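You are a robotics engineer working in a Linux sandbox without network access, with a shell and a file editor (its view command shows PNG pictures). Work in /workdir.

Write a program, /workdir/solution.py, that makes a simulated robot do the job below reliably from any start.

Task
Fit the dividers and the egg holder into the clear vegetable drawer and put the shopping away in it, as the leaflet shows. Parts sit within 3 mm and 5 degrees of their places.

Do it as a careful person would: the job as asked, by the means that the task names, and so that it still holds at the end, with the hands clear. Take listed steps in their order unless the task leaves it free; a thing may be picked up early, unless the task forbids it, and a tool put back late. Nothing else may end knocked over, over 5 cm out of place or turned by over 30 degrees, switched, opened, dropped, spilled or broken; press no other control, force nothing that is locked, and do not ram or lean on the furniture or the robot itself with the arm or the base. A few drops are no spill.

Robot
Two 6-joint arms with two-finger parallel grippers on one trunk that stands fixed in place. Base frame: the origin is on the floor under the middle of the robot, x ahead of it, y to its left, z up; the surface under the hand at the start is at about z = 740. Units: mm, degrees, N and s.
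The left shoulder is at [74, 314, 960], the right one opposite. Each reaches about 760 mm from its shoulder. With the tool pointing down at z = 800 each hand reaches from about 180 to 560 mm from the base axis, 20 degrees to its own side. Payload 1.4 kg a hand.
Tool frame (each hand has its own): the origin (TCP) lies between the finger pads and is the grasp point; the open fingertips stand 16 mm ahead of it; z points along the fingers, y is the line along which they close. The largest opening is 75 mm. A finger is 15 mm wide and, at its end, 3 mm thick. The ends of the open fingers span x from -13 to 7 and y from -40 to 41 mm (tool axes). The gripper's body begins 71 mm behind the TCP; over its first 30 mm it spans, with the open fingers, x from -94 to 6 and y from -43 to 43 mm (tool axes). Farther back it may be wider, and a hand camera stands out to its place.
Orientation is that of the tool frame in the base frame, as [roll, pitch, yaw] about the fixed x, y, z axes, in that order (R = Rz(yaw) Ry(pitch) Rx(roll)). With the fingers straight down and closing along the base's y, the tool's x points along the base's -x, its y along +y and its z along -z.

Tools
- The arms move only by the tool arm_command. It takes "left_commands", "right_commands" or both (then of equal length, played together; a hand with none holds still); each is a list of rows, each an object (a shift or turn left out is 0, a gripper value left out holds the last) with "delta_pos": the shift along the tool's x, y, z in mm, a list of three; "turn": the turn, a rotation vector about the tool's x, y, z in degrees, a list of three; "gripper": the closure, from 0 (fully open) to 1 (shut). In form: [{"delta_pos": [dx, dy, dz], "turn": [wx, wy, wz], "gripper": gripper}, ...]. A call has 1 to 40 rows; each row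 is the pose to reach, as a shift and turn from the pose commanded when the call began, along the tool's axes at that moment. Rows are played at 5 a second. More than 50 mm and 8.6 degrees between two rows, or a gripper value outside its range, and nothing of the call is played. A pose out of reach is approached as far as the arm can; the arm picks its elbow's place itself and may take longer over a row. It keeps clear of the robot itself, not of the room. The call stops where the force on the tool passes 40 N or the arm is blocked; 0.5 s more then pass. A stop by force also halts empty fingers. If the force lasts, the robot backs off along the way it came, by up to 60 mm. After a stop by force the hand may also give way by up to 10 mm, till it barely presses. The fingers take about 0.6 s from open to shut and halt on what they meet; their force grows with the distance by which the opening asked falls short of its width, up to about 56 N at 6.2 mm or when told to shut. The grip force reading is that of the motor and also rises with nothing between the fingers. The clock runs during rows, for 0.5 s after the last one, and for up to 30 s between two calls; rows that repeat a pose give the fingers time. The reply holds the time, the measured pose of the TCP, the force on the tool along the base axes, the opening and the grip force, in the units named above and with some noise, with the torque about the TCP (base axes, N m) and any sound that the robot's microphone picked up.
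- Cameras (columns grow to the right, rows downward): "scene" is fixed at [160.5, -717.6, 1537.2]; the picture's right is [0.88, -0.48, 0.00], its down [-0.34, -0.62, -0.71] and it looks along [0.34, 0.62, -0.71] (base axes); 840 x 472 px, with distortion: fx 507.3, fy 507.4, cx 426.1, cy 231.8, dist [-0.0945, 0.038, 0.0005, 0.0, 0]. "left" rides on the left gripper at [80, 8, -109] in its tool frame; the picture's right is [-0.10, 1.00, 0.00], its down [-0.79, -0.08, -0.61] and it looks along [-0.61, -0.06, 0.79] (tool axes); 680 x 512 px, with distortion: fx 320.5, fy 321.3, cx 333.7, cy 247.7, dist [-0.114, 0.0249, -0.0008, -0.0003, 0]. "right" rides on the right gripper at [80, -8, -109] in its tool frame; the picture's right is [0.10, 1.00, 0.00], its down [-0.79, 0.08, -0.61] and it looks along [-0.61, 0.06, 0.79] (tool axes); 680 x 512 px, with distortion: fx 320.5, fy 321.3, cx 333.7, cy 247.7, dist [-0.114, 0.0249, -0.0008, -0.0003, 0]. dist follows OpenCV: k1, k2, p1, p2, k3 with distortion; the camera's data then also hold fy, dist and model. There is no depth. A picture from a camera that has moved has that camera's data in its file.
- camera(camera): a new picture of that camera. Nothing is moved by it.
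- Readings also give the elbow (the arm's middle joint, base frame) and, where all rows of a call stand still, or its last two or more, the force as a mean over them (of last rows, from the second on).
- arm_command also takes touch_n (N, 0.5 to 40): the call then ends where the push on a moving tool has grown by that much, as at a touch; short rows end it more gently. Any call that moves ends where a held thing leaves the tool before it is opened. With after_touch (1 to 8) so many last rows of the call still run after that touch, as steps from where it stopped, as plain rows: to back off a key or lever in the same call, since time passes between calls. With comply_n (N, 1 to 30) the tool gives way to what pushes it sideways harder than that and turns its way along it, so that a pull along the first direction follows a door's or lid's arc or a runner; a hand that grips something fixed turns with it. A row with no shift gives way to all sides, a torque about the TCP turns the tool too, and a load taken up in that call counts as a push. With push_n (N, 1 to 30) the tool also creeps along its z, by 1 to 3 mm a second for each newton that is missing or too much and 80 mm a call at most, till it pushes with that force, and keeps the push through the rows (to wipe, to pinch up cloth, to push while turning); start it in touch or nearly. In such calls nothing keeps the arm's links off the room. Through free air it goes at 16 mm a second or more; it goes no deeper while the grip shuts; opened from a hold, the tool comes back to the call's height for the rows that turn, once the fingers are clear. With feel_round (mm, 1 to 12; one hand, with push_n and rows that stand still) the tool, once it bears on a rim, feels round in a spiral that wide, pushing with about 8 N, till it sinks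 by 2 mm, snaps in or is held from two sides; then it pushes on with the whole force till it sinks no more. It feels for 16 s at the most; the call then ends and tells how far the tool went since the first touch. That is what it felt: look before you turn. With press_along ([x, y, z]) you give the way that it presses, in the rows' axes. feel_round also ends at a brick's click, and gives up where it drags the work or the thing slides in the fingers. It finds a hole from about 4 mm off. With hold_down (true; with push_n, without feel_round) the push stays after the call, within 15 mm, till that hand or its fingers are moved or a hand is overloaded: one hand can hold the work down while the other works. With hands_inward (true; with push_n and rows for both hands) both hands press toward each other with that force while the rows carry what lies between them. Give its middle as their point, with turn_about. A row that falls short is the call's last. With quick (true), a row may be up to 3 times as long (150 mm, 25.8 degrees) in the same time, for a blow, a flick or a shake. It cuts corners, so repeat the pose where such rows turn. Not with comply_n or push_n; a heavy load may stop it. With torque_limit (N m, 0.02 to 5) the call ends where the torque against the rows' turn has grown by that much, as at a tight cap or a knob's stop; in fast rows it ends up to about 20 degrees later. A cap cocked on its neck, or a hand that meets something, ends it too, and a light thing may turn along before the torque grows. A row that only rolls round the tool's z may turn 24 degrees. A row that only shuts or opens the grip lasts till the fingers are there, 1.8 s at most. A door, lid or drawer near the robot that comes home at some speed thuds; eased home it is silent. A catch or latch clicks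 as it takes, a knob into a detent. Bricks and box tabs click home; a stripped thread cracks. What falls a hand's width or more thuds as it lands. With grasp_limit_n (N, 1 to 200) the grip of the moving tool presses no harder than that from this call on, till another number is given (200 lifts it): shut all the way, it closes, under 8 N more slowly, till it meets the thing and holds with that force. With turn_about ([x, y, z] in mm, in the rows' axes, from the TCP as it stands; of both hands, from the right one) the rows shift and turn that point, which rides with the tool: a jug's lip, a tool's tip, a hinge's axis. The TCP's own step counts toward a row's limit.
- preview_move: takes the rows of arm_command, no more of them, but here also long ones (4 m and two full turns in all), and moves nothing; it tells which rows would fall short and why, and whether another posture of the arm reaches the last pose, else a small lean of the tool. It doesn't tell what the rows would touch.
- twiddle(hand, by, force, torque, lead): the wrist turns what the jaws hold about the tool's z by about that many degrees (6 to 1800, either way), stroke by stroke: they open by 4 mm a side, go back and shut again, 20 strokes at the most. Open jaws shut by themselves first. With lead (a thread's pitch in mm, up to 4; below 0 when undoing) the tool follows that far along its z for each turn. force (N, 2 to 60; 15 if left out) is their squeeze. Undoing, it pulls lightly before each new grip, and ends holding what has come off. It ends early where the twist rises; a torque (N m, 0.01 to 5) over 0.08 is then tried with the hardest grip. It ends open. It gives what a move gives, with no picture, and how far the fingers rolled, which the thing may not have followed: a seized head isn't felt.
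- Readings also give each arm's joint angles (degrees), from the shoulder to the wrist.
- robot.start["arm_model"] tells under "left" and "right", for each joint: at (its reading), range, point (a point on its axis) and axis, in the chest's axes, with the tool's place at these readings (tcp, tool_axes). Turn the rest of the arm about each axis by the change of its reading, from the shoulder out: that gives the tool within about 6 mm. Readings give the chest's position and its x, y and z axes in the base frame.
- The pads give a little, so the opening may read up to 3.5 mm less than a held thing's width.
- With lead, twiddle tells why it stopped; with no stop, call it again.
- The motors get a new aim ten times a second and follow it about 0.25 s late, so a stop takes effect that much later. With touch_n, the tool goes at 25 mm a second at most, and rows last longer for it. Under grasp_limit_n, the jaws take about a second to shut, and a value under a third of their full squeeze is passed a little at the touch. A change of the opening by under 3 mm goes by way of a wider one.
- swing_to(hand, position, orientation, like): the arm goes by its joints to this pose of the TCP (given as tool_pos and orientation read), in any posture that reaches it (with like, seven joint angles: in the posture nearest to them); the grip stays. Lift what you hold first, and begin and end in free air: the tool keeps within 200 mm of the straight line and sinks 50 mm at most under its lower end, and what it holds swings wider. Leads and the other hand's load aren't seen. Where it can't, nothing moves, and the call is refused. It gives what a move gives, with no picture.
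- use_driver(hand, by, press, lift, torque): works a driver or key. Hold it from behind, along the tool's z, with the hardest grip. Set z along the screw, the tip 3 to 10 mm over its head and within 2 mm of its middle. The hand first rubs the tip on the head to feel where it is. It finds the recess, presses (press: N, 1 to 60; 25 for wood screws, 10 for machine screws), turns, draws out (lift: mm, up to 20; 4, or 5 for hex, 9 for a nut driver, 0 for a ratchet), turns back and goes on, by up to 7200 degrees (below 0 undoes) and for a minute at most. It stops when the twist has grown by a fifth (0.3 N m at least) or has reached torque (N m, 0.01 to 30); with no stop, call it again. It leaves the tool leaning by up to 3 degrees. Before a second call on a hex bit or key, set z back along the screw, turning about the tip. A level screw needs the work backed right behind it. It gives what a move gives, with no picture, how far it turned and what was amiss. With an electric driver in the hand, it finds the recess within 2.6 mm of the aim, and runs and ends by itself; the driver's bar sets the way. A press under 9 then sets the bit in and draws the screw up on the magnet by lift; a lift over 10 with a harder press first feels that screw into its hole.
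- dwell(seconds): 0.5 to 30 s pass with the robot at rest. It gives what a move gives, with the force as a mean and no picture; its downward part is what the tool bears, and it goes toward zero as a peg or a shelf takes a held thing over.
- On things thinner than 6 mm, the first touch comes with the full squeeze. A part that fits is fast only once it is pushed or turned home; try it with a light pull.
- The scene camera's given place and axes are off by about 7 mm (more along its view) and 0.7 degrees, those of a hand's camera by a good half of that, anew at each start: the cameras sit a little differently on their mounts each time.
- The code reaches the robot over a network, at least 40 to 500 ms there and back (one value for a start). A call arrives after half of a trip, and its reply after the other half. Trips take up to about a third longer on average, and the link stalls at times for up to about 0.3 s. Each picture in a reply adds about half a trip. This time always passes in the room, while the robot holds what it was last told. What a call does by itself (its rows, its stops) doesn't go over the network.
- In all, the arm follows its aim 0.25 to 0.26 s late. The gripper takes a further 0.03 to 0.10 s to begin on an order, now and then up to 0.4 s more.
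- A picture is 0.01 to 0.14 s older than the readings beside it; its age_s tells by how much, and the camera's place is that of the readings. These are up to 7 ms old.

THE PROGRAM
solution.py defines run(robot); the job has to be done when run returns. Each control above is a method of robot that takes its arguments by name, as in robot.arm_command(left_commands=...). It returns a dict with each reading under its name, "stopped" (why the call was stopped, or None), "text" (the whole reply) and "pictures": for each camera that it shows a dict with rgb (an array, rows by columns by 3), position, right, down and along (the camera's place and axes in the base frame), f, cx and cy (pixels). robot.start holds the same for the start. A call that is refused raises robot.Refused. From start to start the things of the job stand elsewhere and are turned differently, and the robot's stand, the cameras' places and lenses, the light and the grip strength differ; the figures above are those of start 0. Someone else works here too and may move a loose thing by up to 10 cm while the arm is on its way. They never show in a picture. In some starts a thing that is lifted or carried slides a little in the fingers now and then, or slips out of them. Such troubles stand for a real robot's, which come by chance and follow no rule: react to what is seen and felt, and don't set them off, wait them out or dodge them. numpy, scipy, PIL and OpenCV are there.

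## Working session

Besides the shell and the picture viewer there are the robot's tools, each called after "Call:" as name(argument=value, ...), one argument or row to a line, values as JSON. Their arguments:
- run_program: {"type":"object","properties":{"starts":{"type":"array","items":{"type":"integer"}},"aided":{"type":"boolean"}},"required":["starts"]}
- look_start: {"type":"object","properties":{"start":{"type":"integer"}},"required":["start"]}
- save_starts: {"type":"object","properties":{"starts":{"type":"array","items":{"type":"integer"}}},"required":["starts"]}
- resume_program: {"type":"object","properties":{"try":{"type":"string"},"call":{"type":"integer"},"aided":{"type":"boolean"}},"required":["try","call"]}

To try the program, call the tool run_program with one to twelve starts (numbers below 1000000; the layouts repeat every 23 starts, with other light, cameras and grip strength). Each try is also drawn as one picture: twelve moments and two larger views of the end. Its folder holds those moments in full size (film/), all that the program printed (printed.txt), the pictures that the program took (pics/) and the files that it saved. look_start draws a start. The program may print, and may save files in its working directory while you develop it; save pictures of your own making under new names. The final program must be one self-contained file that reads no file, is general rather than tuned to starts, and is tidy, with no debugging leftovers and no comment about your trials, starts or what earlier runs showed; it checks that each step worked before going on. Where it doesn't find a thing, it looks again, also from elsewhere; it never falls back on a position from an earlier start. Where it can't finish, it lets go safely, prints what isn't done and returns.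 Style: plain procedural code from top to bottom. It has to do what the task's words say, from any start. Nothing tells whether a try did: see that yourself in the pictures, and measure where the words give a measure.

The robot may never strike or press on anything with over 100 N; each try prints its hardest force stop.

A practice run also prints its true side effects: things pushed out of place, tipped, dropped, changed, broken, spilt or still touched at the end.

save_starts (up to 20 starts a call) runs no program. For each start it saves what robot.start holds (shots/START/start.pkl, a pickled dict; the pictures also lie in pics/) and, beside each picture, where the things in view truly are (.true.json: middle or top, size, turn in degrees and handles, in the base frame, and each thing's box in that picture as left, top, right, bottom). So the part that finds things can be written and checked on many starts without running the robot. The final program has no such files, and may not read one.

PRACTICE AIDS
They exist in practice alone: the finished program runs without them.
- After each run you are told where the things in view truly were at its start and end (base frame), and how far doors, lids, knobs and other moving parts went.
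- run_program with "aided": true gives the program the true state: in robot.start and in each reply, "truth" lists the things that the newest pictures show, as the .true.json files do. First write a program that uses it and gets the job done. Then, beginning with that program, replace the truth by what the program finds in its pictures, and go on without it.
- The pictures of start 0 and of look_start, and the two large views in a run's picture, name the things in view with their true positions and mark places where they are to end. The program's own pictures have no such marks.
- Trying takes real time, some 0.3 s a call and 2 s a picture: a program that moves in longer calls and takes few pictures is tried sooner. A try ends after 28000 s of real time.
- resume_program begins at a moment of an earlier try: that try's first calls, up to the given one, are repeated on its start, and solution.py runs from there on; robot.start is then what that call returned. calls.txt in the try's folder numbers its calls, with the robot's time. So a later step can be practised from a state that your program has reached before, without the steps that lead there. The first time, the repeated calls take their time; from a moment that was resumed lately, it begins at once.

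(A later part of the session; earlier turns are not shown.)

```bash
cd /workdir; cat dev/src/80_job.py
```

```text
# ---------------------------------------------------------------- handling one thing

# How far a thing may be from where it is thought to be in the fingers, along the tool's axes.
GRIPPED_SD = np.array([1, 0.3, 1, 0.7, 1.5, 0.5])
CARRIED_SD = np.array([1, 0.1, 1.5, 0.2, 2.5, 0.2])


def is_part(name):
    return sort_of(name) not in SHOPPING


def lose(name):
    """Marks a thing as one to be sought. The holder with eggs in it can only have shifted."""
    if name == 'egg holder' and any(thing['parent'] == name for thing in THINGS.values()):
        loosen(name, [2, 2, 0, 0, 0, 1.5])
    else:
        THINGS[name]['lost'] = True


def hover_over(robot, hand, tool, way, least):
    """Travels to a place over a pose, as high as a hand should pass over things if the arm reaches."""
    heights = span(least, max(least, 85), 10)
    room = joint_room(joints_for(hand, moved(tool, heights[:, None] * way)))
    travel(robot, hand, joints_for(hand, raised(hand, tool, heights[room > 4].max(initial=least) * way)))


def rise(robot, hand, height):
    """Raises the hand along its fingers, or with what it holds straight up, as far as it reaches."""
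    tool = where(hand)
    for up in span(max(height, 0), 0, 10)[:-1]:
        above = raised(hand, tool, up * (Z if ARMS[hand]['holds'] else finger_way(tool)))
        if joint_room(joints_for(hand, above)) > -1:
            glide(robot, hand, above)
            return


def draw_out(robot, hand):
    """Raises the hand out from among the things."""
    rise(robot, hand, TABLE_Z + 95 - robot_balls(hand)[:, 2].min())


def grip(robot, name, plan):
    """Looks at a thing from close by and shuts the fingers on it."""
    hand, thing = plan['hand'], THINGS[name]
    arm, planned, known = ARMS[hand], where(name) @ plan['grasp'], shaped_things()
    way = finger_way(planned)
    park(robot, OTHER[hand])
    hover_over(robot, hand, planned, way, level_above(name, where(name)) - where(name)[2, 3])
    set_fingers(robot, hand, plan.get('opening') or best_opening(name, planned, plan['width'], 6))
    look(robot, hand)
    if missing(known):
        raise Setback('not where it was: %s' % ', '.join(missing(known)))
    glide(robot, hand, raised(hand, planned, 50 * way))
    loosen(name, [1.5, 1.5, 0, 0, 0, 0.5 * bool(thing['kind']['period'])])
    if not look(robot, hand).get(name, True) and thing['moves'] < 5:
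        lose(name)
        raise Setback('the %s is not where it was' % name)
    tool = where(name) @ plan['grasp']
    if missing(known) or norm(tool[:3, 3] - planned[:3, 3]) > 7 or joint_room(joints_for(hand, tool)) < -1.5:
        raise Setback('the %s has to be taken in another way' % name)
    settle(robot, hand, raised(hand, tool, 22 * way), 2.2)
    glide(robot, hand, tool, 6)
    if 'opening' in plan:
        loosen(name, [2, 2, 0, 0, 0, 0])
        look(robot, hand)
        DEBUG('   pinch is off by', to_six(inverse(where(name) @ plan['grasp']) @ where(hand)), 'before', to_six(inverse(tool) @ where(hand)))
    DEBUG('   at grasp, miss', to_six(inverse(tool) @ where(hand)), 'opening', arm['opening'])
    if miss(hand, tool) > 6:
        lose(name)
        raise Setback('the fingers met something on their way to the %s' % name)
    set_fingers(robot, hand, 0, GRIPS[sort_of(name)]['force'])
    DEBUG('   gripped', arm['opening'], 'miss', to_six(inverse(tool) @ where(hand)))
    if not plan['width'] * 0.75 - 4 < arm['opening'] < plan['width'] / np.cos(np.radians(plan.get('askew', 0))) + 4:
        lose(name)
        raise Setback('the fingers did not close on the %s' % name)
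    arm.update(holds=name, gripped=arm['opening'])
    thing['last stood'] = where(name)
    in_plane = from_six(to_six(inverse(tool) @ where(hand)) * (1, 0, 1, 0, 1, 0))
    set_thing(name, hand, inverse(plan['grasp'] @ in_plane), np.zeros(6))
    loosen(name, GRIPPED_SD, where(hand))


def still_holds(hand):
    arm = ARMS[hand]
    return arm['holds'] is not None and arm['opening'] > 0.7 * arm['gripped'] - 1


def check_hold(robot, hand, cameras, sd):
    """Feels that the thing is still in the fingers and looks where it sits there now.
    Tells whether the last of the cameras saw it."""
    name = ARMS[hand]['holds']
    if not still_holds(hand):
        raise Setback('the %s has left the fingers' % name)
    loosen(name, sd, where(hand))
    return [look(robot, camera).get(name, False) for camera in cameras][-1]


def tool_to_put(hand, pose):
    """The pose of the hand that puts what it holds at this pose."""
    return pose @ relative(hand, ARMS[hand]['holds'])


def watch(robot, hand, pose, busy_tool, turn):
    """Brings the free hand to where it sees a divider go in; returns the camera to watch with."""
    busy = OTHER[hand]
    others = robot_balls(busy, np.array([ARMS[busy]['joints'], joints_for(busy, busy_tool)])).reshape(-1, 4)
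    q = viewpoint(hand, pose[:3, 3] + 80 * Z, 330, others, turn, pose[:3, 1])
    if q is None:
        return 'scene'
    travel(robot, hand, q)
    return hand


def bring_over(robot, hand, goals, turn):
    """Carries the held thing over the goal that suits its present seat in the fingers best. Returns the
    poses of its release and of its rest, in the frame of the goals' parent, and the camera that sees it."""
    name, parent = ARMS[hand]['holds'], goals['parent']
    for _ in range(3):
        grasp, turns = relative(hand, name), turns_of(name)
        best, cost = plan_release(name, hand, turns @ grasp, np.array([ARMS[hand]['gripped'] + 2]), np.zeros(1), goals, 60)
        if best is None:
            raise Setback('there is no room to put the %s down' % name)
        release, rest = (goals[key][best[0]] @ turns[best[1], 0] for key in ('releases', 'rests'))
        pose = where(parent) @ release
        tool = tool_to_put(hand, pose)
        hover_over(robot, hand, tool, Z, level_above(name, pose) - pose[2, 3])
        cameras = [hand, watch(robot, OTHER[hand], pose, tool, turn)] if name in RACK_PLACES else [hand]
        seen = check_hold(robot, hand, cameras, CARRIED_SD)
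        DEBUG('   slid', to_six(inverse(relative(hand, name)) @ grasp), 'doubt', doubt(name, parent or 'drawer'), 'cost %.1f' % cost, cameras, seen)
        if not seen:
            loosen(name, *stray_of(name))
        elif norm(to_six(inverse(grasp) @ relative(hand, name))) < 6:
            break
    return release, rest, cameras[-1]


def off_by(name, pose):
    """How far the two ends of a thing's underside are from where they should be, along its axes."""
    ends = THINGS[name]['kind']['solids'][0, 3] * np.array([X, -X])
    return carry(inverse(pose) @ where(name), ends) - ends


def lower(robot, hand, parent, release, camera, stages):
    """Lowers the held thing by way of some heights, and makes good at each what the pictures show."""
    name = ARMS[hand]['holds']
    for up in stages:
        for _ in range(4):
            settle(robot, hand, tool_to_put(hand, moved(where(parent) @ release, up * Z)), 3, 8)
            loosen('drawer', [0.3, 0.3, 0, 0, 0, 0.08])
            seen = check_hold(robot, hand, [camera], CARRIED_SD / 3)
            off = off_by(name, moved(where(parent) @ release, up * Z))
            DEBUG('   stage', up, 'off', off.ravel(), 'doubt', doubt(name, parent or 'drawer'), seen)
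            if missing(['drawer']) or (is_part(name) and up > 50 and not seen):
                raise Setback('the %s is not seen over its place' % name)
            if abs(off[:, :2]).max() < (2.5 if sort_of(name) in BAYS else 1.4) and abs(off[:, 2]).max() < 3:
                break
            if off[:, 2].max() > 5:
                raise Setback('the %s does not go down' % name)
    tool = tool_to_put(hand, where(parent) @ release)
    glide(robot, hand, tool, 6)
    DEBUG('   at release, miss', to_six(inverse(tool) @ where(hand)))
    if miss(hand, tool) > 10 or where(hand)[2, 3] - tool[2, 3] > 6:
        raise Setback('the %s does not go down' % name)


def let_go(robot, hand, parent, rest):
    """Opens the fingers as far as there is room and draws the hand out."""
    arm = ARMS[hand]
    name, tool = arm['holds'], where(hand)
    off = to_six(inverse(where(parent) @ rest) @ where(name))
    set_fingers(robot, hand, best_opening(name, tool, arm['gripped'] + 2, 4))
    arm.update(holds=None, load=0.0)
    drop, in_hole = max(off[2], 0), sort_of(name) == 'egg' and rest[2, 3] % TABLE_Z > FLOOR + 4
    if name in RACK_PLACES:
        set_thing(name, parent, rest @ shift(np.clip(off[0], -2, 2)), [0.7, 0.4, 0.5, 0.5, 30 / THINGS[name]['kind']['size'], 0.2])
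    elif in_hole:
        set_thing(name, parent, rest, [0.5, 0.5, 1, 0, 0, 0])
        loosen(name, [0, 0, 0, 5, 5, 0], where(name) @ shift(0, 0, 16))
    else:
        rolls = 3 + drop / 2 if sort_of(name) in ('egg', 'mandarin', 'radish') else 0.7
        spread = [1.5 + drop / 6, 1.5 + drop / 6, 0.7, rolls, 0.5 if THINGS[name]['kind']['period'] else rolls, 0.7 + drop / 10]
        set_thing(name, parent, rest @ shift(*off[:2].clip(-3, 3)), spread)
    if parent == 'egg holder':
        loosen(parent, [1.5, 1.5, 0, 0, 0, 0.8])
    THINGS[name]['last stood'] = where(name)
    rise(robot, hand, max(level_above(name, where(name)) + 12 - tool[2, 3], 45))


def inspect(robot, name, hand=None):
    """Looks at a thing from where its outline is in good sight; if it isn't seen, it counts as lost."""
    point = carry(where(name), THINGS[name]['kind']['solids'][:1, :3] * 1.8)[0]
    for turn in (0, 45, -45):
        view = peek(robot, point, 230 + THINGS[name]['kind']['size'] / 2, turn, hand)
        fits = track(view) if view else {}
        DEBUG_FITS(view or dict(camera='?'), fits, [name])
        if name in fits and fits[name]['good']:
            return
    lose(name)


def put_down(robot, hand, goals):
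    """Puts the held thing down at one of the goals, with a few tries, and looks how it ends."""
    name = ARMS[hand]['holds']
    for turn in (0, 45, -45):
        try:
            release, rest, camera = bring_over(robot, hand, goals, turn)
            lower(robot, hand, goals['parent'], release, camera, [88, 72, 45] if name in RACK_PLACES else [22])
            break
        except Setback as setback:
            if turn < 0 or not still_holds(hand):
                raise
            print('again: %s' % setback)
            DEBUG('AGAIN', setback)
            draw_out(robot, hand)
    let_go(robot, hand, goals['parent'], rest)
    if goals['parent'] is None and name not in RACK_PLACES:
        lose(name)
    elif not look(robot, camera).get(name):
        inspect(robot, name, hand)
    DEBUG('   ends', to_six(inverse(where(goals['parent']) @ rest) @ where(name)), 'in drawer', relative(name, 'drawer')[:3, 3], in_place(name))


def slide_nearer(robot, hand):
    """Slides what the hand pinches over the table toward its shoulder."""
    name = ARMS[hand]['holds']
    glide(robot, hand, plan_slide(name, hand), 6)
    DEBUG('   slid to', where(name)[:3, 3], 'opening', ARMS[hand]['opening'])
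    if not still_holds(hand):
        raise Setback('the %s has left the fingers' % name)
    let_go(robot, hand, None, on_table(*where(name)[:2, 3], heading(where(name))))
    lose(name)


def slide_home(robot, hand):
    """Slides what the hand pinches the last few millimetres to its place."""
    name = ARMS[hand]['holds']
    parent, seats = seats_of(name)
    rest = seats[0] @ spin(Z, 180.0 * round(heading(relative(name, parent)) / 180))
    lower(robot, hand, parent, rest, hand, [0])
    let_go(robot, hand, parent, rest)
    look(robot, hand)
    DEBUG('   ends', relative(name, 'drawer')[:3, 3], in_place(name))


def move(robot, name, goals, plan):
    """Grips a thing and carries it to one of the goals; without goals, only slides it."""
    hand, nearly_home = plan['hand'], in_place(name, NEARLY)
    THINGS[name]['moves'] += 1
    DEBUG_PLAN(name, goals, plan)
    grip(robot, name, plan)
    if goals:
        ARMS[hand]['load'] = GRIPS[sort_of(name)]['mass']
        rise(robot, hand, level_above(name, where(name)) - where(name)[2, 3])
        put_down(robot, hand, goals)
    elif nearly_home:
        slide_home(robot, hand)
    else:
        slide_nearer(robot, hand)


def free_hands(robot):
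    """After a setback: puts away what is still carried, and gets the fingers clear."""
    for hand, arm in ARMS.items():
        name = arm['holds']
        if still_holds(hand) and arm['load']:
            draw_out(robot, hand)
            put_down(robot, hand, one_goal(THINGS[name]['last stood']) if name in RACK_PLACES else stopovers(name))
        elif name:
            arm.update(holds=None, load=0.0)
            hang_on(name, None)
            lose(name)
        if robot_balls(hand)[:, 2].min() < TABLE_Z + 90 and arm['opening'] < FULL_OPEN - 5:
            set_fingers(robot, hand, arm['opening'] + 5)
        draw_out(robot, hand)


# ---------------------------------------------------------------- the job

# How much farther than it should a part may be from its place, and still be in the right compartment.
NEARLY = 10
STEPS = [['long divider'], ['short divider'], ['cross divider 1', 'cross divider 2'], ['egg holder'], *map(all_named, SHOPPING)]


def distance_of(name):
    return min(norm((where(name)[:3, 3] - shoulder)[:2]) for shoulder in SHOULDER.values())


def choose_direct(names):
    """A move that puts one of these things in its place, the farthest one if it can be done well."""
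    for name in sorted(names, key=distance_of, reverse=True):
        goals = goals_of(name)
        limit = 40 if name in RACK_PLACES else least_cost(name, goals) + 5 + 4 * THINGS[name]['moves']
        if plan := plan_move(name, goals, limit):
            return name, goals, plan
    return None


def choose_neighbour(name):
    """Where there is no room for a thing, a move that puts right the neighbour which is in its way."""
    goals = goals_of(name)
    if sort_of(name) not in BAYS or least_cost(name, goals) < 25:
        return None
    spot = goals['rests'][:, :3, 3].mean(0)
    neighbours = sorted(filter(in_place, all_named(sort_of(name))), key=lambda other: norm(relative(other, 'drawer')[:3, 3] - spot))
    return choose_direct([other for other in neighbours[:1] if THINGS[other]['moves'] < 3])


def in_the_way(name, hand):
    """The shopping that stands on the table between a thing and the hand that reaches for it."""
    spot = where(name)[:3, 3] + 20 * Z
    lane = spot + span(30, 190, 10)[:, None] * unit((SHOULDER[hand] - spot) * (1, 1, 0))
    loose = [other for other in shaped_things() if other != name and sort_of(other) in SHOPPING and not THINGS[other]['parent']]
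    return [other for other in loose if THINGS[other]['moves'] < 2 and distance_to(room_solids([other]), lane).min() < 45]


def choose_stopover(names):
    """A move that takes one of these things, in one of the usual grips, to a stopover."""
    for name in names:
        goals = stopovers(name)
        if plan := plan_move(name, goals, 14 + 3 * THINGS[name]['moves'] + 25 * is_toppled(name)):
            return name, goals, plan
    return None


def choose_nearer(names):
    """A move that brings one of these things to where it can be gripped better, or clears the way to it."""
    names = sorted((name for name in names if name not in RACK_PLACES), key=distance_of)
    if (choice := choose_stopover(names)) or not names:
        return choice
    pinches = [(name, plan_pinch(name, hand)) for name in names for hand in ARMS]
    name, plan = min(pinches, key=lambda pinch: pinch[1]['cost'])
    if plan['cost'] > 5 and (choice := choose_stopover(in_the_way(name, plan['hand']))):
        return choice
    slides = where(name)[2, 3] < TABLE_Z + 2 and not THINGS[name]['parent'] and sort_of(name) in ('mandarin', 'rice cake', 'radish')
    return (name, None if slides else stopovers(name), plan) if plan['cost'] < 45 else None


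def choose_move(names):
    """The next move toward having these things in their places, or None."""
    if names != ['egg holder'] or not in_place('egg holder', NEARLY):
        return choose_neighbour(names[0]) or choose_direct(names) or choose_nearer(names)
    # The holder is only nudged. Eggs in it that lean toward its tab will give way to the fingers.
    for egg in filter(in_place, all_named('egg')):
        set_thing(egg, 'egg holder', seats_of(egg)[1][seat_under(egg)], [0.5, 0.5, 1, 3, 3, 0])
    plan = plan_move('egg holder', one_goal(where('egg holder')), 40)
    return plan and ('egg holder', None, plan)


def behind_drawer(name):
    """Whether the dividers, once they are in, will be in the way of the hand that takes this thing."""
    x, y = relative(name, 'drawer')[:2, 3] if name in shaped_things() else (0, 0)
    return x > INNER_X and abs(y) < INNER_Y + 15


def work_on(robot, names, is_due, choose):
    """Moves things of one sort for as long as any is due."""
    for name in set(names) & set(THINGS):
        THINGS[name]['moves'] = 0
    for _ in range(4 + 5 * len(names)):
        try:
            free_hands(robot)
            seek_lost(robot)
            able = [name for name in names if name in shaped_things() and is_due(name) and THINGS[name]['moves'] < 8]
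            if not able:
                return
            if choice := choose(able):
                move(robot, *choice)
            else:
                for name in able:
                    THINGS[name]['moves'] += 3
                    inspect(robot, name)
                raise Setback('no way to take it was found')
        except (Setback, robot.Refused) as setback:
            print('setback with the %s: %s' % (sort_of(names[0]), setback))
            DEBUG('SETBACK', setback)


def review(robot):
    """Looks into the drawer from both sides, and closer at whatever is not seen there."""
    seen = set()
    loosen('egg holder', [1.5, 1.5, 0, 0, 0, 1])
    for hand, side in SIDE.items():
        for turn in (-30, 30):
            view = peek(robot, carry(where('drawer'), np.array([[0, 80 * side, 40]]))[0], 300, turn, hand)
            fits = track(view) if view else {}
            DEBUG_FITS(view or dict(camera='?'), fits, [])
            seen.update(name for name in fits if fits[name]['good'])
    for name in sum(STEPS, []):
        if name not in seen and in_place(name):
            DEBUG('  not seen in review', name)
            inspect(robot, name)


def not_done(slack=0.0):
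    return [name for name in sum(STEPS, []) if not in_place(name, slack)]


def do_job(robot):
    survey(robot)
    for sort in SHOPPING:
        work_on(robot, all_named(sort), behind_drawer, choose_nearer)
    for _ in range(3):
        for names in STEPS:
            work_on(robot, names, lambda name: not in_place(name), choose_move)
            if is_part(names[0]) and set(names) & set(not_done(NEARLY)):
                break
        review(robot)
        if not not_done():
            return


def set_down(robot, hand):
    """The last resort: lowers what the hand holds till it touches something, and opens."""
    try:
        glide(robot, hand, moved(where(hand), (TABLE_Z - robot_balls(hand)[:, 2].min()) * Z), 5, touch_n=10)
    except Setback:
        pass
    set_fingers(robot, hand, min(ARMS[hand]['opening'] + 12, FULL_OPEN))
    name, ARMS[hand]['holds'] = ARMS[hand]['holds'], None
    hang_on(name, None)


def retire(robot, hand):
    """Leaves a hand empty and clear of everything."""
    if ARMS[hand]['holds']:
        set_down(robot, hand)
    draw_out(robot, hand)
    park(robot, hand)


def run(robot):
    start_filter(robot.start)
    for hand in ARMS:
        resync(robot, hand)
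    for work in (do_job, free_hands, lambda robot: retire(robot, 'left'), lambda robot: retire(robot, 'right')):
        try:
            work(robot)
        except (Setback, robot.Refused) as setback:
            print('given up: %s' % setback)
    left = not_done(0.8)
    print('not done: %s' % ', '.join(left) if left else 'everything is in its place')
```

```bash
cd /workdir; cat dev/src/50_plan.py; cat dev/x_far.py
```

```text
# ---------------------------------------------------------------- planning

def grip_style(spots, depths, leans, force, mass, zone=None):
    """spots: where the fingers may close on it (x, z), how wide it is there, and the cost of that.
    depths: how far ahead of the tool's origin they may touch it. leans: of the closing line.
    zone: how far from its middle, and between which heights, it may be pinched if it is hard to reach."""
    return dict(spots=np.array(spots, float), depths=depths, leans=leans, force=force, mass=mass, zone=zone)


GRIPS = {
    'long divider': grip_style([(x, 60, 4, (x / 40) ** 2) for x in span(-120, 120, 10)], [0, 4], [0], 200, 0.1),
    'short divider': grip_style([(x, 59, 4, (x / 12) ** 2) for x in span(-24, 24, 8)], [0, 5, 10], [0], 200, 0.02),
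    'cross divider': grip_style([(x, 58, 4, (x / 20) ** 2) for x in span(-45, 45, 15)], [0, 5], [0], 200, 0.04),
    'egg holder': grip_style([(x, 42, 3.4, (x / 8) ** 2) for x in (0, -7, 7)] + [(x, 45, 3.4, 6) for x in (-16, -13, 13, 16)],
                             [0, 4, 8, 12], [0], 200, 0.03, (14, 38, 46)),
    'egg': grip_style([(0, 25, 43, 0), (-3, 30, 43, 4), (-7, 35, 43, 14)], [2, 6, 9], span(-18, 18, 6), 6, 0.06, (0, 22, 31)),
    'mandarin': grip_style([(0, 21, 52, 0), (0, 26, 52, 0.5), (0, 29, 52, 3)], [2, 8], span(-14, 14, 7), 6, 0.08, (0, 17, 19)),
    'rice cake': grip_style([(x, 21, 50, (x / 12) ** 2) for x in (0, -12, 12)], [2, 6, 10], [0], 6, 0.22, (48, 15, 24)),
    'radish': grip_style([(x, 25, 52, ((x - 3) / 12) ** 2) for x in (3, -9, 15)], [2, 6, 10], [0, -12, 12], 20, 0.3, (60, 22, 28)),
    'bottle': grip_style([(0, 42, 38.4, 0), (0, 47, 38.4, 1)], [2, 6, 10], [0], 15, 0.08, (0, 25, 47)),
}


def turns_of(name):
    """The turns about its z that leave a thing looking the same, as a column of poses."""
    return spin(Z, np.arange(0, 360, THINGS[name]['kind']['period'] or 10.0))[:, None]


def is_toppled(name):
    return sort_of(name) in TOPPLES and slant(where(name)) > 35


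def grasps_of(name):
    """Ways to hold a thing: tool poses in its frame, by turn and style, with each style's width and cost."""
    grip, period = GRIPS[sort_of(name)], THINGS[name]['kind']['period']
    tilts = span(-120, 140, 5) if is_toppled(name) else span(-45, 70, 5)
    spot, depth, lean, tilt, turn = grid(range(len(grip['spots'])), grip['depths'], grip['leans'], tilts, [0, 180] if period == 360 else [0])
    x, z, width, cost = grip['spots'][spot.astype(int)].T
    styles = shift(x, 0, z) @ spin(Z, turn) @ spin(X, lean) @ spin(-Y, tilt) @ DOWN @ shift(2, 0, -depth)
    cost = cost + (depth / 7) ** 2 + (lean / 14) ** 2 + ((tilt - 10) / 40) ** 2
    aloft = shift(0, 0, 2 * TABLE_Z)
    solids = THINGS[name]['kind']['solids']
    itself = aloft @ shift(*solids[:, :3].T), solids
    for across in np.unique(width):
        shut, ajar = (clearance(aloft @ styles[width == across], hand_balls(across + gap), itself) for gap in (2, 14))
        cost[width == across] += np.where(shut > 0.5, tight(ajar), np.inf)
    able = np.isfinite(cost)
    return turns_of(name) @ styles[able], width[able], cost[able]


def obstacles(*leave_out):
    return room_solids([name for name in shaped_things() if name not in leave_out and THINGS[name]['parent'] not in ARMS])


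def clearance(poses, balls, solids, enough=12.0):
    """For each pose of a set of balls: how far they stay from the table and the solids."""
    if len(poses) > 1 and len(poses) * balls.shape[-2] > 60000:
        halves = zip(np.array_split(poses, 2), np.array_split(balls, 2) if balls.ndim == 3 else [balls] * 2)
        return np.concatenate([clearance(*half, solids, enough) for half in halves])
    points = carry(poses, balls[..., :3])
    radii = np.broadcast_to(balls[..., 3], points.shape[:2])
    least = np.minimum((points[..., 2] - radii).min(1) - TABLE_Z, enough)
    owner, points, radii = np.indices(radii.shape)[0].ravel(), points.reshape(-1, 3), radii.ravel()
    order = np.argsort(points[:, 2] - radii)
    owner, points, radii = owner[order], points[order], radii[order]
    lowest, middle, half = points[:, 2] - radii, (points.max(0) + points.min(0)) / 2, np.ptp(points, axis=0) / 2
    for pose, row in zip(*solids):
        extent = abs(pose[:3, :3]) @ row[3:6] + enough
        if (abs(pose[:3, 3] - middle) < half + extent + radii.max()).all():
            near = np.flatnonzero(abs(points[:np.searchsorted(lowest, pose[2, 3] + extent[2]), 0] - pose[0, 3])
                                  < extent[0] + radii.max())
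            near = near[abs(points[near, 1] - pose[1, 3]) < extent[1] + radii[near]]
            np.minimum.at(least, owner[near], solid_distance(row, (points[near] - pose[:3, 3]) @ pose[:3, :3]) - radii[near])
    return least


def thing_balls(name, spacing=6):
    edges = THINGS[name]['kind']['edges']
    cells = np.unique(edges[:, :3] // spacing, axis=0, return_index=True)[1]
    return np.c_[edges[cells, :3], np.zeros(len(cells))]


def tight(room):
    """The cost of having only so many millimetres, or degrees of a joint, to spare."""
    return np.where(room > 0.3, 14 * np.exp(-np.maximum(room, 0) / 1.6), np.inf)


def cramped(room):
    """The same, but it keeps on growing where there is no room."""
    return 14 * np.exp(-np.maximum(room, 0) / 1.6) - 9 * np.minimum(room, 0)


def near_edge(points):
    """Which points lie outside that part of the table on which things were seen to stand."""
    return FILTER['table'].find_simplex(points[..., :2]) < 0


def finger_way(tool):
    """The way up that slides the open fingers along what is between them."""
    closing = tool[..., :3, 1]
    return unit(Z - closing[..., 2:] * closing)


def level_above(name, pose):
    """The height at which a thing's underside is clear of all that is near this pose."""
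    poses, rows = obstacles(name, 'leaflet')
    near = solid_distance(rows, carry(inverse(poses), pose[None, :3, 3])[:, 0]) < THINGS[name]['kind']['size'] + 70
    return max((poses[near, 2, 3] + rows[near, 5]).max(initial=0) + 8, pose[2, 3] + 45)


def hand_cost(hand, tools, openings, solids, lift, limit):
    """What it costs to have the hand at each pose and to lift it from there; infinite from the limit on."""
    cost = np.full(len(tools), np.inf)
    able = np.flatnonzero(joint_room(backward(hand, tools)) > -8)
    room = [joint_room(joints_for(hand, moved(tools[able], up * Z))) for up in (0, lift[able, None])]
    cost[able] = tight(np.minimum(*room) / 1.5)
    for opening in np.unique(openings):
        balls = hand_balls(opening)
        for some in (balls[::7], balls):
            able = np.flatnonzero((cost < limit) & (openings == opening))
            if len(able):
                extra = tight(clearance(tools[able], some, solids))
                cost[able] += extra if some is balls else np.where(cost[able] + extra < limit[able], 0, np.inf)
    return np.where(cost < limit, cost, np.inf)


def plan_release(name, hand, held, widths, costs, goals, limit):
    """The cheapest goal, turn and style in which to let go of a thing, as their numbers, with the cost."""
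    releases = where(goals['parent']) @ goals['releases']
    able = np.argsort(costs)[:min((costs < limit).sum(), 2000000 // len(held) // max(len(releases), 1))]
    before = goals['costs'][:, None, None] + np.zeros((len(held), 1)) + costs[able]
    order, around, best = np.argsort(before, None), obstacles(name), None
    level = level_above(name, where(goals['parent']) @ goals['rests'][0])
    for start in range(0, len(order), 4000):
        some = order[start:start + 4000]
        some = some[before.flat[some] < limit]
        if len(some) == 0:
            break
        goal, turn, style = np.unravel_index(some, before.shape)
        style = able[style]
        total = before.flat[some] + hand_cost(hand, releases[goal] @ held[turn, style], widths[style] + 4, around,
                                              level - releases[goal, 2, 3], limit - before.flat[some])
        k = np.argmin(total)
        if total[k] < limit:
            limit, best = total[k], (goal[k], turn[k], style[k])
    return best, limit


def plan_move(name, goals, limit):
    """The cheapest way for either hand to take a thing to one of the goals, or None."""
    held, widths, costs = grasps_of(name)
    pose, plan = where(name), None
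    tools = (pose @ held).reshape(-1, 4, 4)
    lift = np.full(len(tools), level_above(name, pose) - pose[2, 3])
    for hand in sorted(ARMS, key=lambda hand: norm(SHOULDER[hand] - pose[:3, 3])):
        picks = hand_cost(hand, tools, np.tile(widths + 8, len(held)), obstacles(name), lift,
                          np.tile(limit - costs, len(held))).reshape(held.shape[:2])
        best, limit = plan_release(name, hand, held, widths, picks.min(0) + costs, goals, limit)
        if best:
            style = best[2]
            plan = dict(hand=hand, grasp=held[np.argmin(picks[:, style]), style], width=widths[style], cost=limit)
            DEBUG(plan.update(best=best, held=held[best[1:]], parts=(costs[style], picks[:, style].min(), goals['costs'][best[0]])))
    return plan


def least_cost(name, goals):
    """What putting a thing at one of the goals would cost if it could be taken in any way."""
    limit, grasps = 40, grasps_of(name)
    for hand in ARMS:
        limit = plan_release(name, hand, *grasps, goals, limit)[1]
    return limit


def slim_hand(hand, opening):
    """The hand's balls with just its own camera's cube, for when every millimetre counts."""
    cube = carry(THINGS[hand + ' camera']['base'], np.stack(grid([-9, 0, 9], [-9, 0, 9], [-21, -12, -3]), -1))
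    return np.vstack([hand_balls(opening)[:-12], np.c_[cube, np.ones(len(cube))]])


def plan_pinch(name, hand):
    """Searches, by ever finer random tries, for a way to pinch a thing that is hard to reach."""
    grip, pose, solids = GRIPS[sort_of(name)], where(name), obstacles()
    (aside, lowest, highest), width, leans = grip['zone'], grip['spots'][0, 2], 2.1 * max(grip['leans'])
    lengthy = bool(THINGS[name]['kind']['period'])
    opening = min(width + 10 + 15 * lengthy, FULL_OPEN)
    low, high = np.array([[-180, -leans, -10, -aside, lowest, -8, 0], [180, leans, 70, aside, highest, 9, 27]])
    if is_toppled(name):
        low[2], high[2] = -120, 140
    tries = RANDOM.uniform(low, high, (6000, 7))
    for scatter in 0.07 * 0.7 ** np.arange(10):
        turn, lean, tilt, x, z, near, depth = tries.T
        grasps = shift(x, 0, z) @ spin(Z, turn) @ spin(X, lean) @ spin(-Y, tilt) @ DOWN @ shift(-near, 0, -depth)
        beyond = np.array([near - FINGER_NEAR, depth - FINGER[-1, 0]])
        off_pad = norm(np.maximum(beyond, 0).T) + np.minimum(beyond.max(0), 0)
        askew = lengthy * abs((turn + 90) % 180 - 90)
        unsafe = 9 * np.exp(off_pad / 4.5) + (askew / 15) ** 2 + (x / 22) ** 2
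        cost = unsafe + (lean / 16) ** 2 + cramped(joint_room(joints_for(hand, pose @ grasps)) / 1.2)
        some = np.argsort(cost)[:500]
        tools = pose @ grasps[some]
        room = np.min([clearance(moved(tools, up * finger_way(tools)), slim_hand(hand, opening), solids) for up in (0, 15, 30)], 0)
        cost = cost[some] + cramped(room) + 20 * (room < 0.5)
        best = some[np.argsort(cost)[:30]]
        plan = dict(hand=hand, grasp=grasps[best[0]], width=width, opening=opening, cost=cost.min(), askew=askew[best[0]])
        DEBUG(plan.update(values=tries[best[0]], off_pad=off_pad[best[0]], parts=[unsafe[best[0]]]))
        drawn = tries[RANDOM.choice(best, 700)] + RANDOM.normal(size=(700, 7)) * (high - low) * scatter * (0.4, 1, 1, 1, 2, 2, 2)
        tries = np.vstack([tries[best], np.c_[drawn[:, 0], drawn.clip(low, high)[:, 1:]]])
    return plan


def plan_slide(name, hand):
    """Where the hand should slide the thing that it pinches, to have it nearer and turned lengthwise."""
    tool, held, period = where(hand), relative(name, hand), THINGS[name]['kind']['period']
    inward = np.degrees(np.arctan2(*(SHOULDER[hand] - tool[:3, 3])[1::-1]))
    aside, length, turn = grid(span(-75, 75, 15), span(20, 160, 20), span(-45, 45, 15) if period else [0])
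    offsets, cost = length[:, None] * spin(Z, inward + aside)[:, :3, 0], abs(turn) / 30
    for share in span(0.125, 1, 0.125):
        tools = moved(spin(Z, share * turn) @ moved(tool, -tool[:3, 3]), tool[:3, 3] + share * offsets + 4 * Z)
        room = np.minimum(clearance(tools, slim_hand(hand, ARMS[hand]['opening'] + 8), obstacles(name)),
                          clearance(moved(tools @ held, 6 * Z), thing_balls(name), obstacles(name)))
        cost = cost + cramped(room - 2) + cramped(joint_room(joints_for(hand, tools)) + 4)
    ends = tools @ held
    radial = (ends[:, :3, 3] - SHOULDER[hand]) * (1, 1, 0)
    crosswise = bool(period) * abs((unit(radial) * ends[:, :3, 1]).sum(1))
    return tools[np.argmin(cost + norm(radial) / 10 + 8 * crosswise + 20 * near_edge(ends[:, :3, 3]))]


def raised(hand, tool, offset):
    """The tool's pose shifted; where the arm is too short for that, it is also tipped a little outward."""
    outward = unit((tool[:3, 3] - SHOULDER[hand]) * (1, 1, 0))
    tools = moved(spin(np.cross(outward, Z), span(0, 16, 1)) @ moved(tool, -tool[:3, 3]), tool[:3, 3] + offset)
    return tools[np.argmax(joint_room(joints_for(hand, tools)) > 0.8)]


def best_opening(name, tool, width, least):
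    """The opening that leaves the fingers as much room outside as inside."""
    gaps = span(least, min(FULL_OPEN - width, 24), 1.5)
    room = np.array([clearance(tool[None], hand_balls(width + gap)[:-len(BODY_BALLS)], obstacles(name))[0] for gap in gaps])
    return width + gaps[np.argmax(np.minimum(room + 1, gaps / 2) + gaps / 100)]


def robot_balls(hand, q=None):
    """A whole arm and its hand as balls in the base frame, for one posture or a stack."""
    q = ARMS[hand]['joints'] if q is None else q
    balls = hand_balls(ARMS[hand]['opening'])
    balls = np.vstack([balls[:-len(BODY_BALLS):8] + (0, 0, 0, 4), BODY_BALLS[:-12:2] + (0, 0, 0, 3), BODY_BALLS[-12:]])
    held = ARMS[hand]['holds']
    if held:
        carried = thing_balls(held)[::2]
        balls = np.vstack([balls, np.c_[carry(inverse(where(hand)) @ where(held), carried[:, :3]), carried[:, 3] + 2]])
    points = carry(true_tool(hand, q), balls[:, :3])
    return np.concatenate([np.concatenate([points, np.broadcast_to(balls[:, 3:], points.shape[:-1] + (1,))], -1),
                           arm_balls(hand, q)], -2)


def free_room(hand, q, others):
    """For a stack of postures: the room to the table, the things and other balls (the other arm)."""
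    balls = robot_balls(hand, q)
    room = clearance(np.tile(np.eye(4), (len(q), 1, 1)), balls, obstacles(), 40)
    for other in others[::2]:
        room = np.minimum(room, (norm(balls[..., :3] - other[:3]) - balls[..., 3]).min(1) - other[3] - 15)
    return room


def between(hand, start, end, step):
    """Joint angles after start up to end, with the tool moving at most step mm and step / 5 degrees."""
    tools = forward(hand, np.linspace(start, end, 11))
    six = to_six(inverse(tools[:-1]) @ tools[1:])
    longest = 10 * max(norm(six[:, :3]).max(), 5 * norm(six[:, 3:]).max())
    return np.linspace(start, end, int(longest / step) + 2)[1:]


def ways_up(hand, q):
    """The posture itself and postures above it, some drawn toward the shoulder."""
    tool = true_tool(hand, q)
    inward = unit((SHOULDER[hand] - tool[:3, 3]) * (1, 1, 0))
    up, back = grid([40, 90, 150, 220], [0, 40, 100, 180])
    raised = joints_for(hand, moved(tool, up[:, None] * Z + back[:, None] * inward))
    return np.vstack([q, raised[joint_room(raised) > 2]])


def route(hand, end):
    """Joint angles to pass on a short free way to a posture; None where there is none."""
    start, others = ARMS[hand]['joints'], robot_balls(OTHER[hand])
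    ends = true_tool(hand, np.array([start, end]))[:, :3, 3]
    at_ends = free_room(hand, np.array([start, end]), others)
    checked = {}

    def shortfall(a, b):
        if (key := (a.tobytes(), b.tobytes())) not in checked:
            q = between(hand, a, b, 15)
            wanted = (np.minimum(at_ends, 10) - 2 + 0.25 * norm(true_tool(hand, q)[:, None, :3, 3] - ends)).min(1)
            checked[key] = (np.minimum(wanted, 25) - free_room(hand, q, others)).max()
        return checked[key]

    paths = [np.array([start, a, b, end]) for a in ways_up(hand, start) for b in ways_up(hand, end)]
    paths.sort(key=lambda path: norm(np.diff(path, axis=0) * (1, 1, 1, 0.5, 0.3, 0.2)).sum())
    for slack in (0, 6):
        for path in paths:
            if all(shortfall(path[k], path[k + 1]) <= slack for k in (0, 2, 1)):
                return path[1:]
    return None


def viewpoint(hand, point, distance, others, turn=0.0, face=None):
    """A posture from which the hand's camera sees a point from about that far, or None.
    turn: how far to the side of the line from the shoulder it should look.
    face: the normal of a plate that it should not see edge on."""
    radial = np.degrees(np.arctan2(*(point - SHOULDER[hand])[1::-1]))
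    far, steep, aside = grid(distance * np.array([0.85, 1, 1.2, 1.45, 1.8]), span(6, 62, 8), span(-75, 75, 15))
    camera = (inverse(where(hand)) @ where(hand + ' camera'))[:3, 3]
    eyes = point - far[:, None] * pointing(radial + aside, steep)[:, :3, 2]
    q = joints_for(hand, moved(pointing(radial + aside, steep - 17) @ shift(*-camera), eyes))
    cost = 8 * abs(np.log(far / distance)) + ((steep - 28) / 20) ** 2 + ((aside - turn) / 40) ** 2 + tight(joint_room(q) / 3 - 1)
    if face is not None:
        cost += 20 * np.maximum(0.55 - abs(unit(eyes - point) @ face), 0)
    best = np.argsort(cost)[:250]
    best = best[np.isfinite(cost[best])]
    if len(best) == 0:
        return None
    sight = unit(eyes[best] - point)
    blocked = clearance(np.eye(4)[None].repeat(len(best), 0), np.concatenate(
        [point + sight[:, None] * span(45, 150, 3)[:, None], np.zeros((len(best), 36, 1))], -1), obstacles()) < 0
    cost = cost[best] + 3 * blocked + tight(free_room(hand, q[best], others) / 3 - 6)
    return q[best[np.argmin(cost)]] if np.isfinite(cost.min()) else None
def do_job(robot):
    survey(robot)
    name=max(all_named('mandarin'),key=distance_of)
    for m in all_named('mandarin'):
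        if m!=name and distance_of(m)>500: inspect(robot,m)
    work_on(robot,[name],lambda n:distance_of(n)>690,choose_nearer)
    print('RESULT r %.0f'%distance_of(name),[(m,THINGS[m]['moves']) for m in THINGS if THINGS[m].get('moves')])
def not_done(slack=0): return []
```

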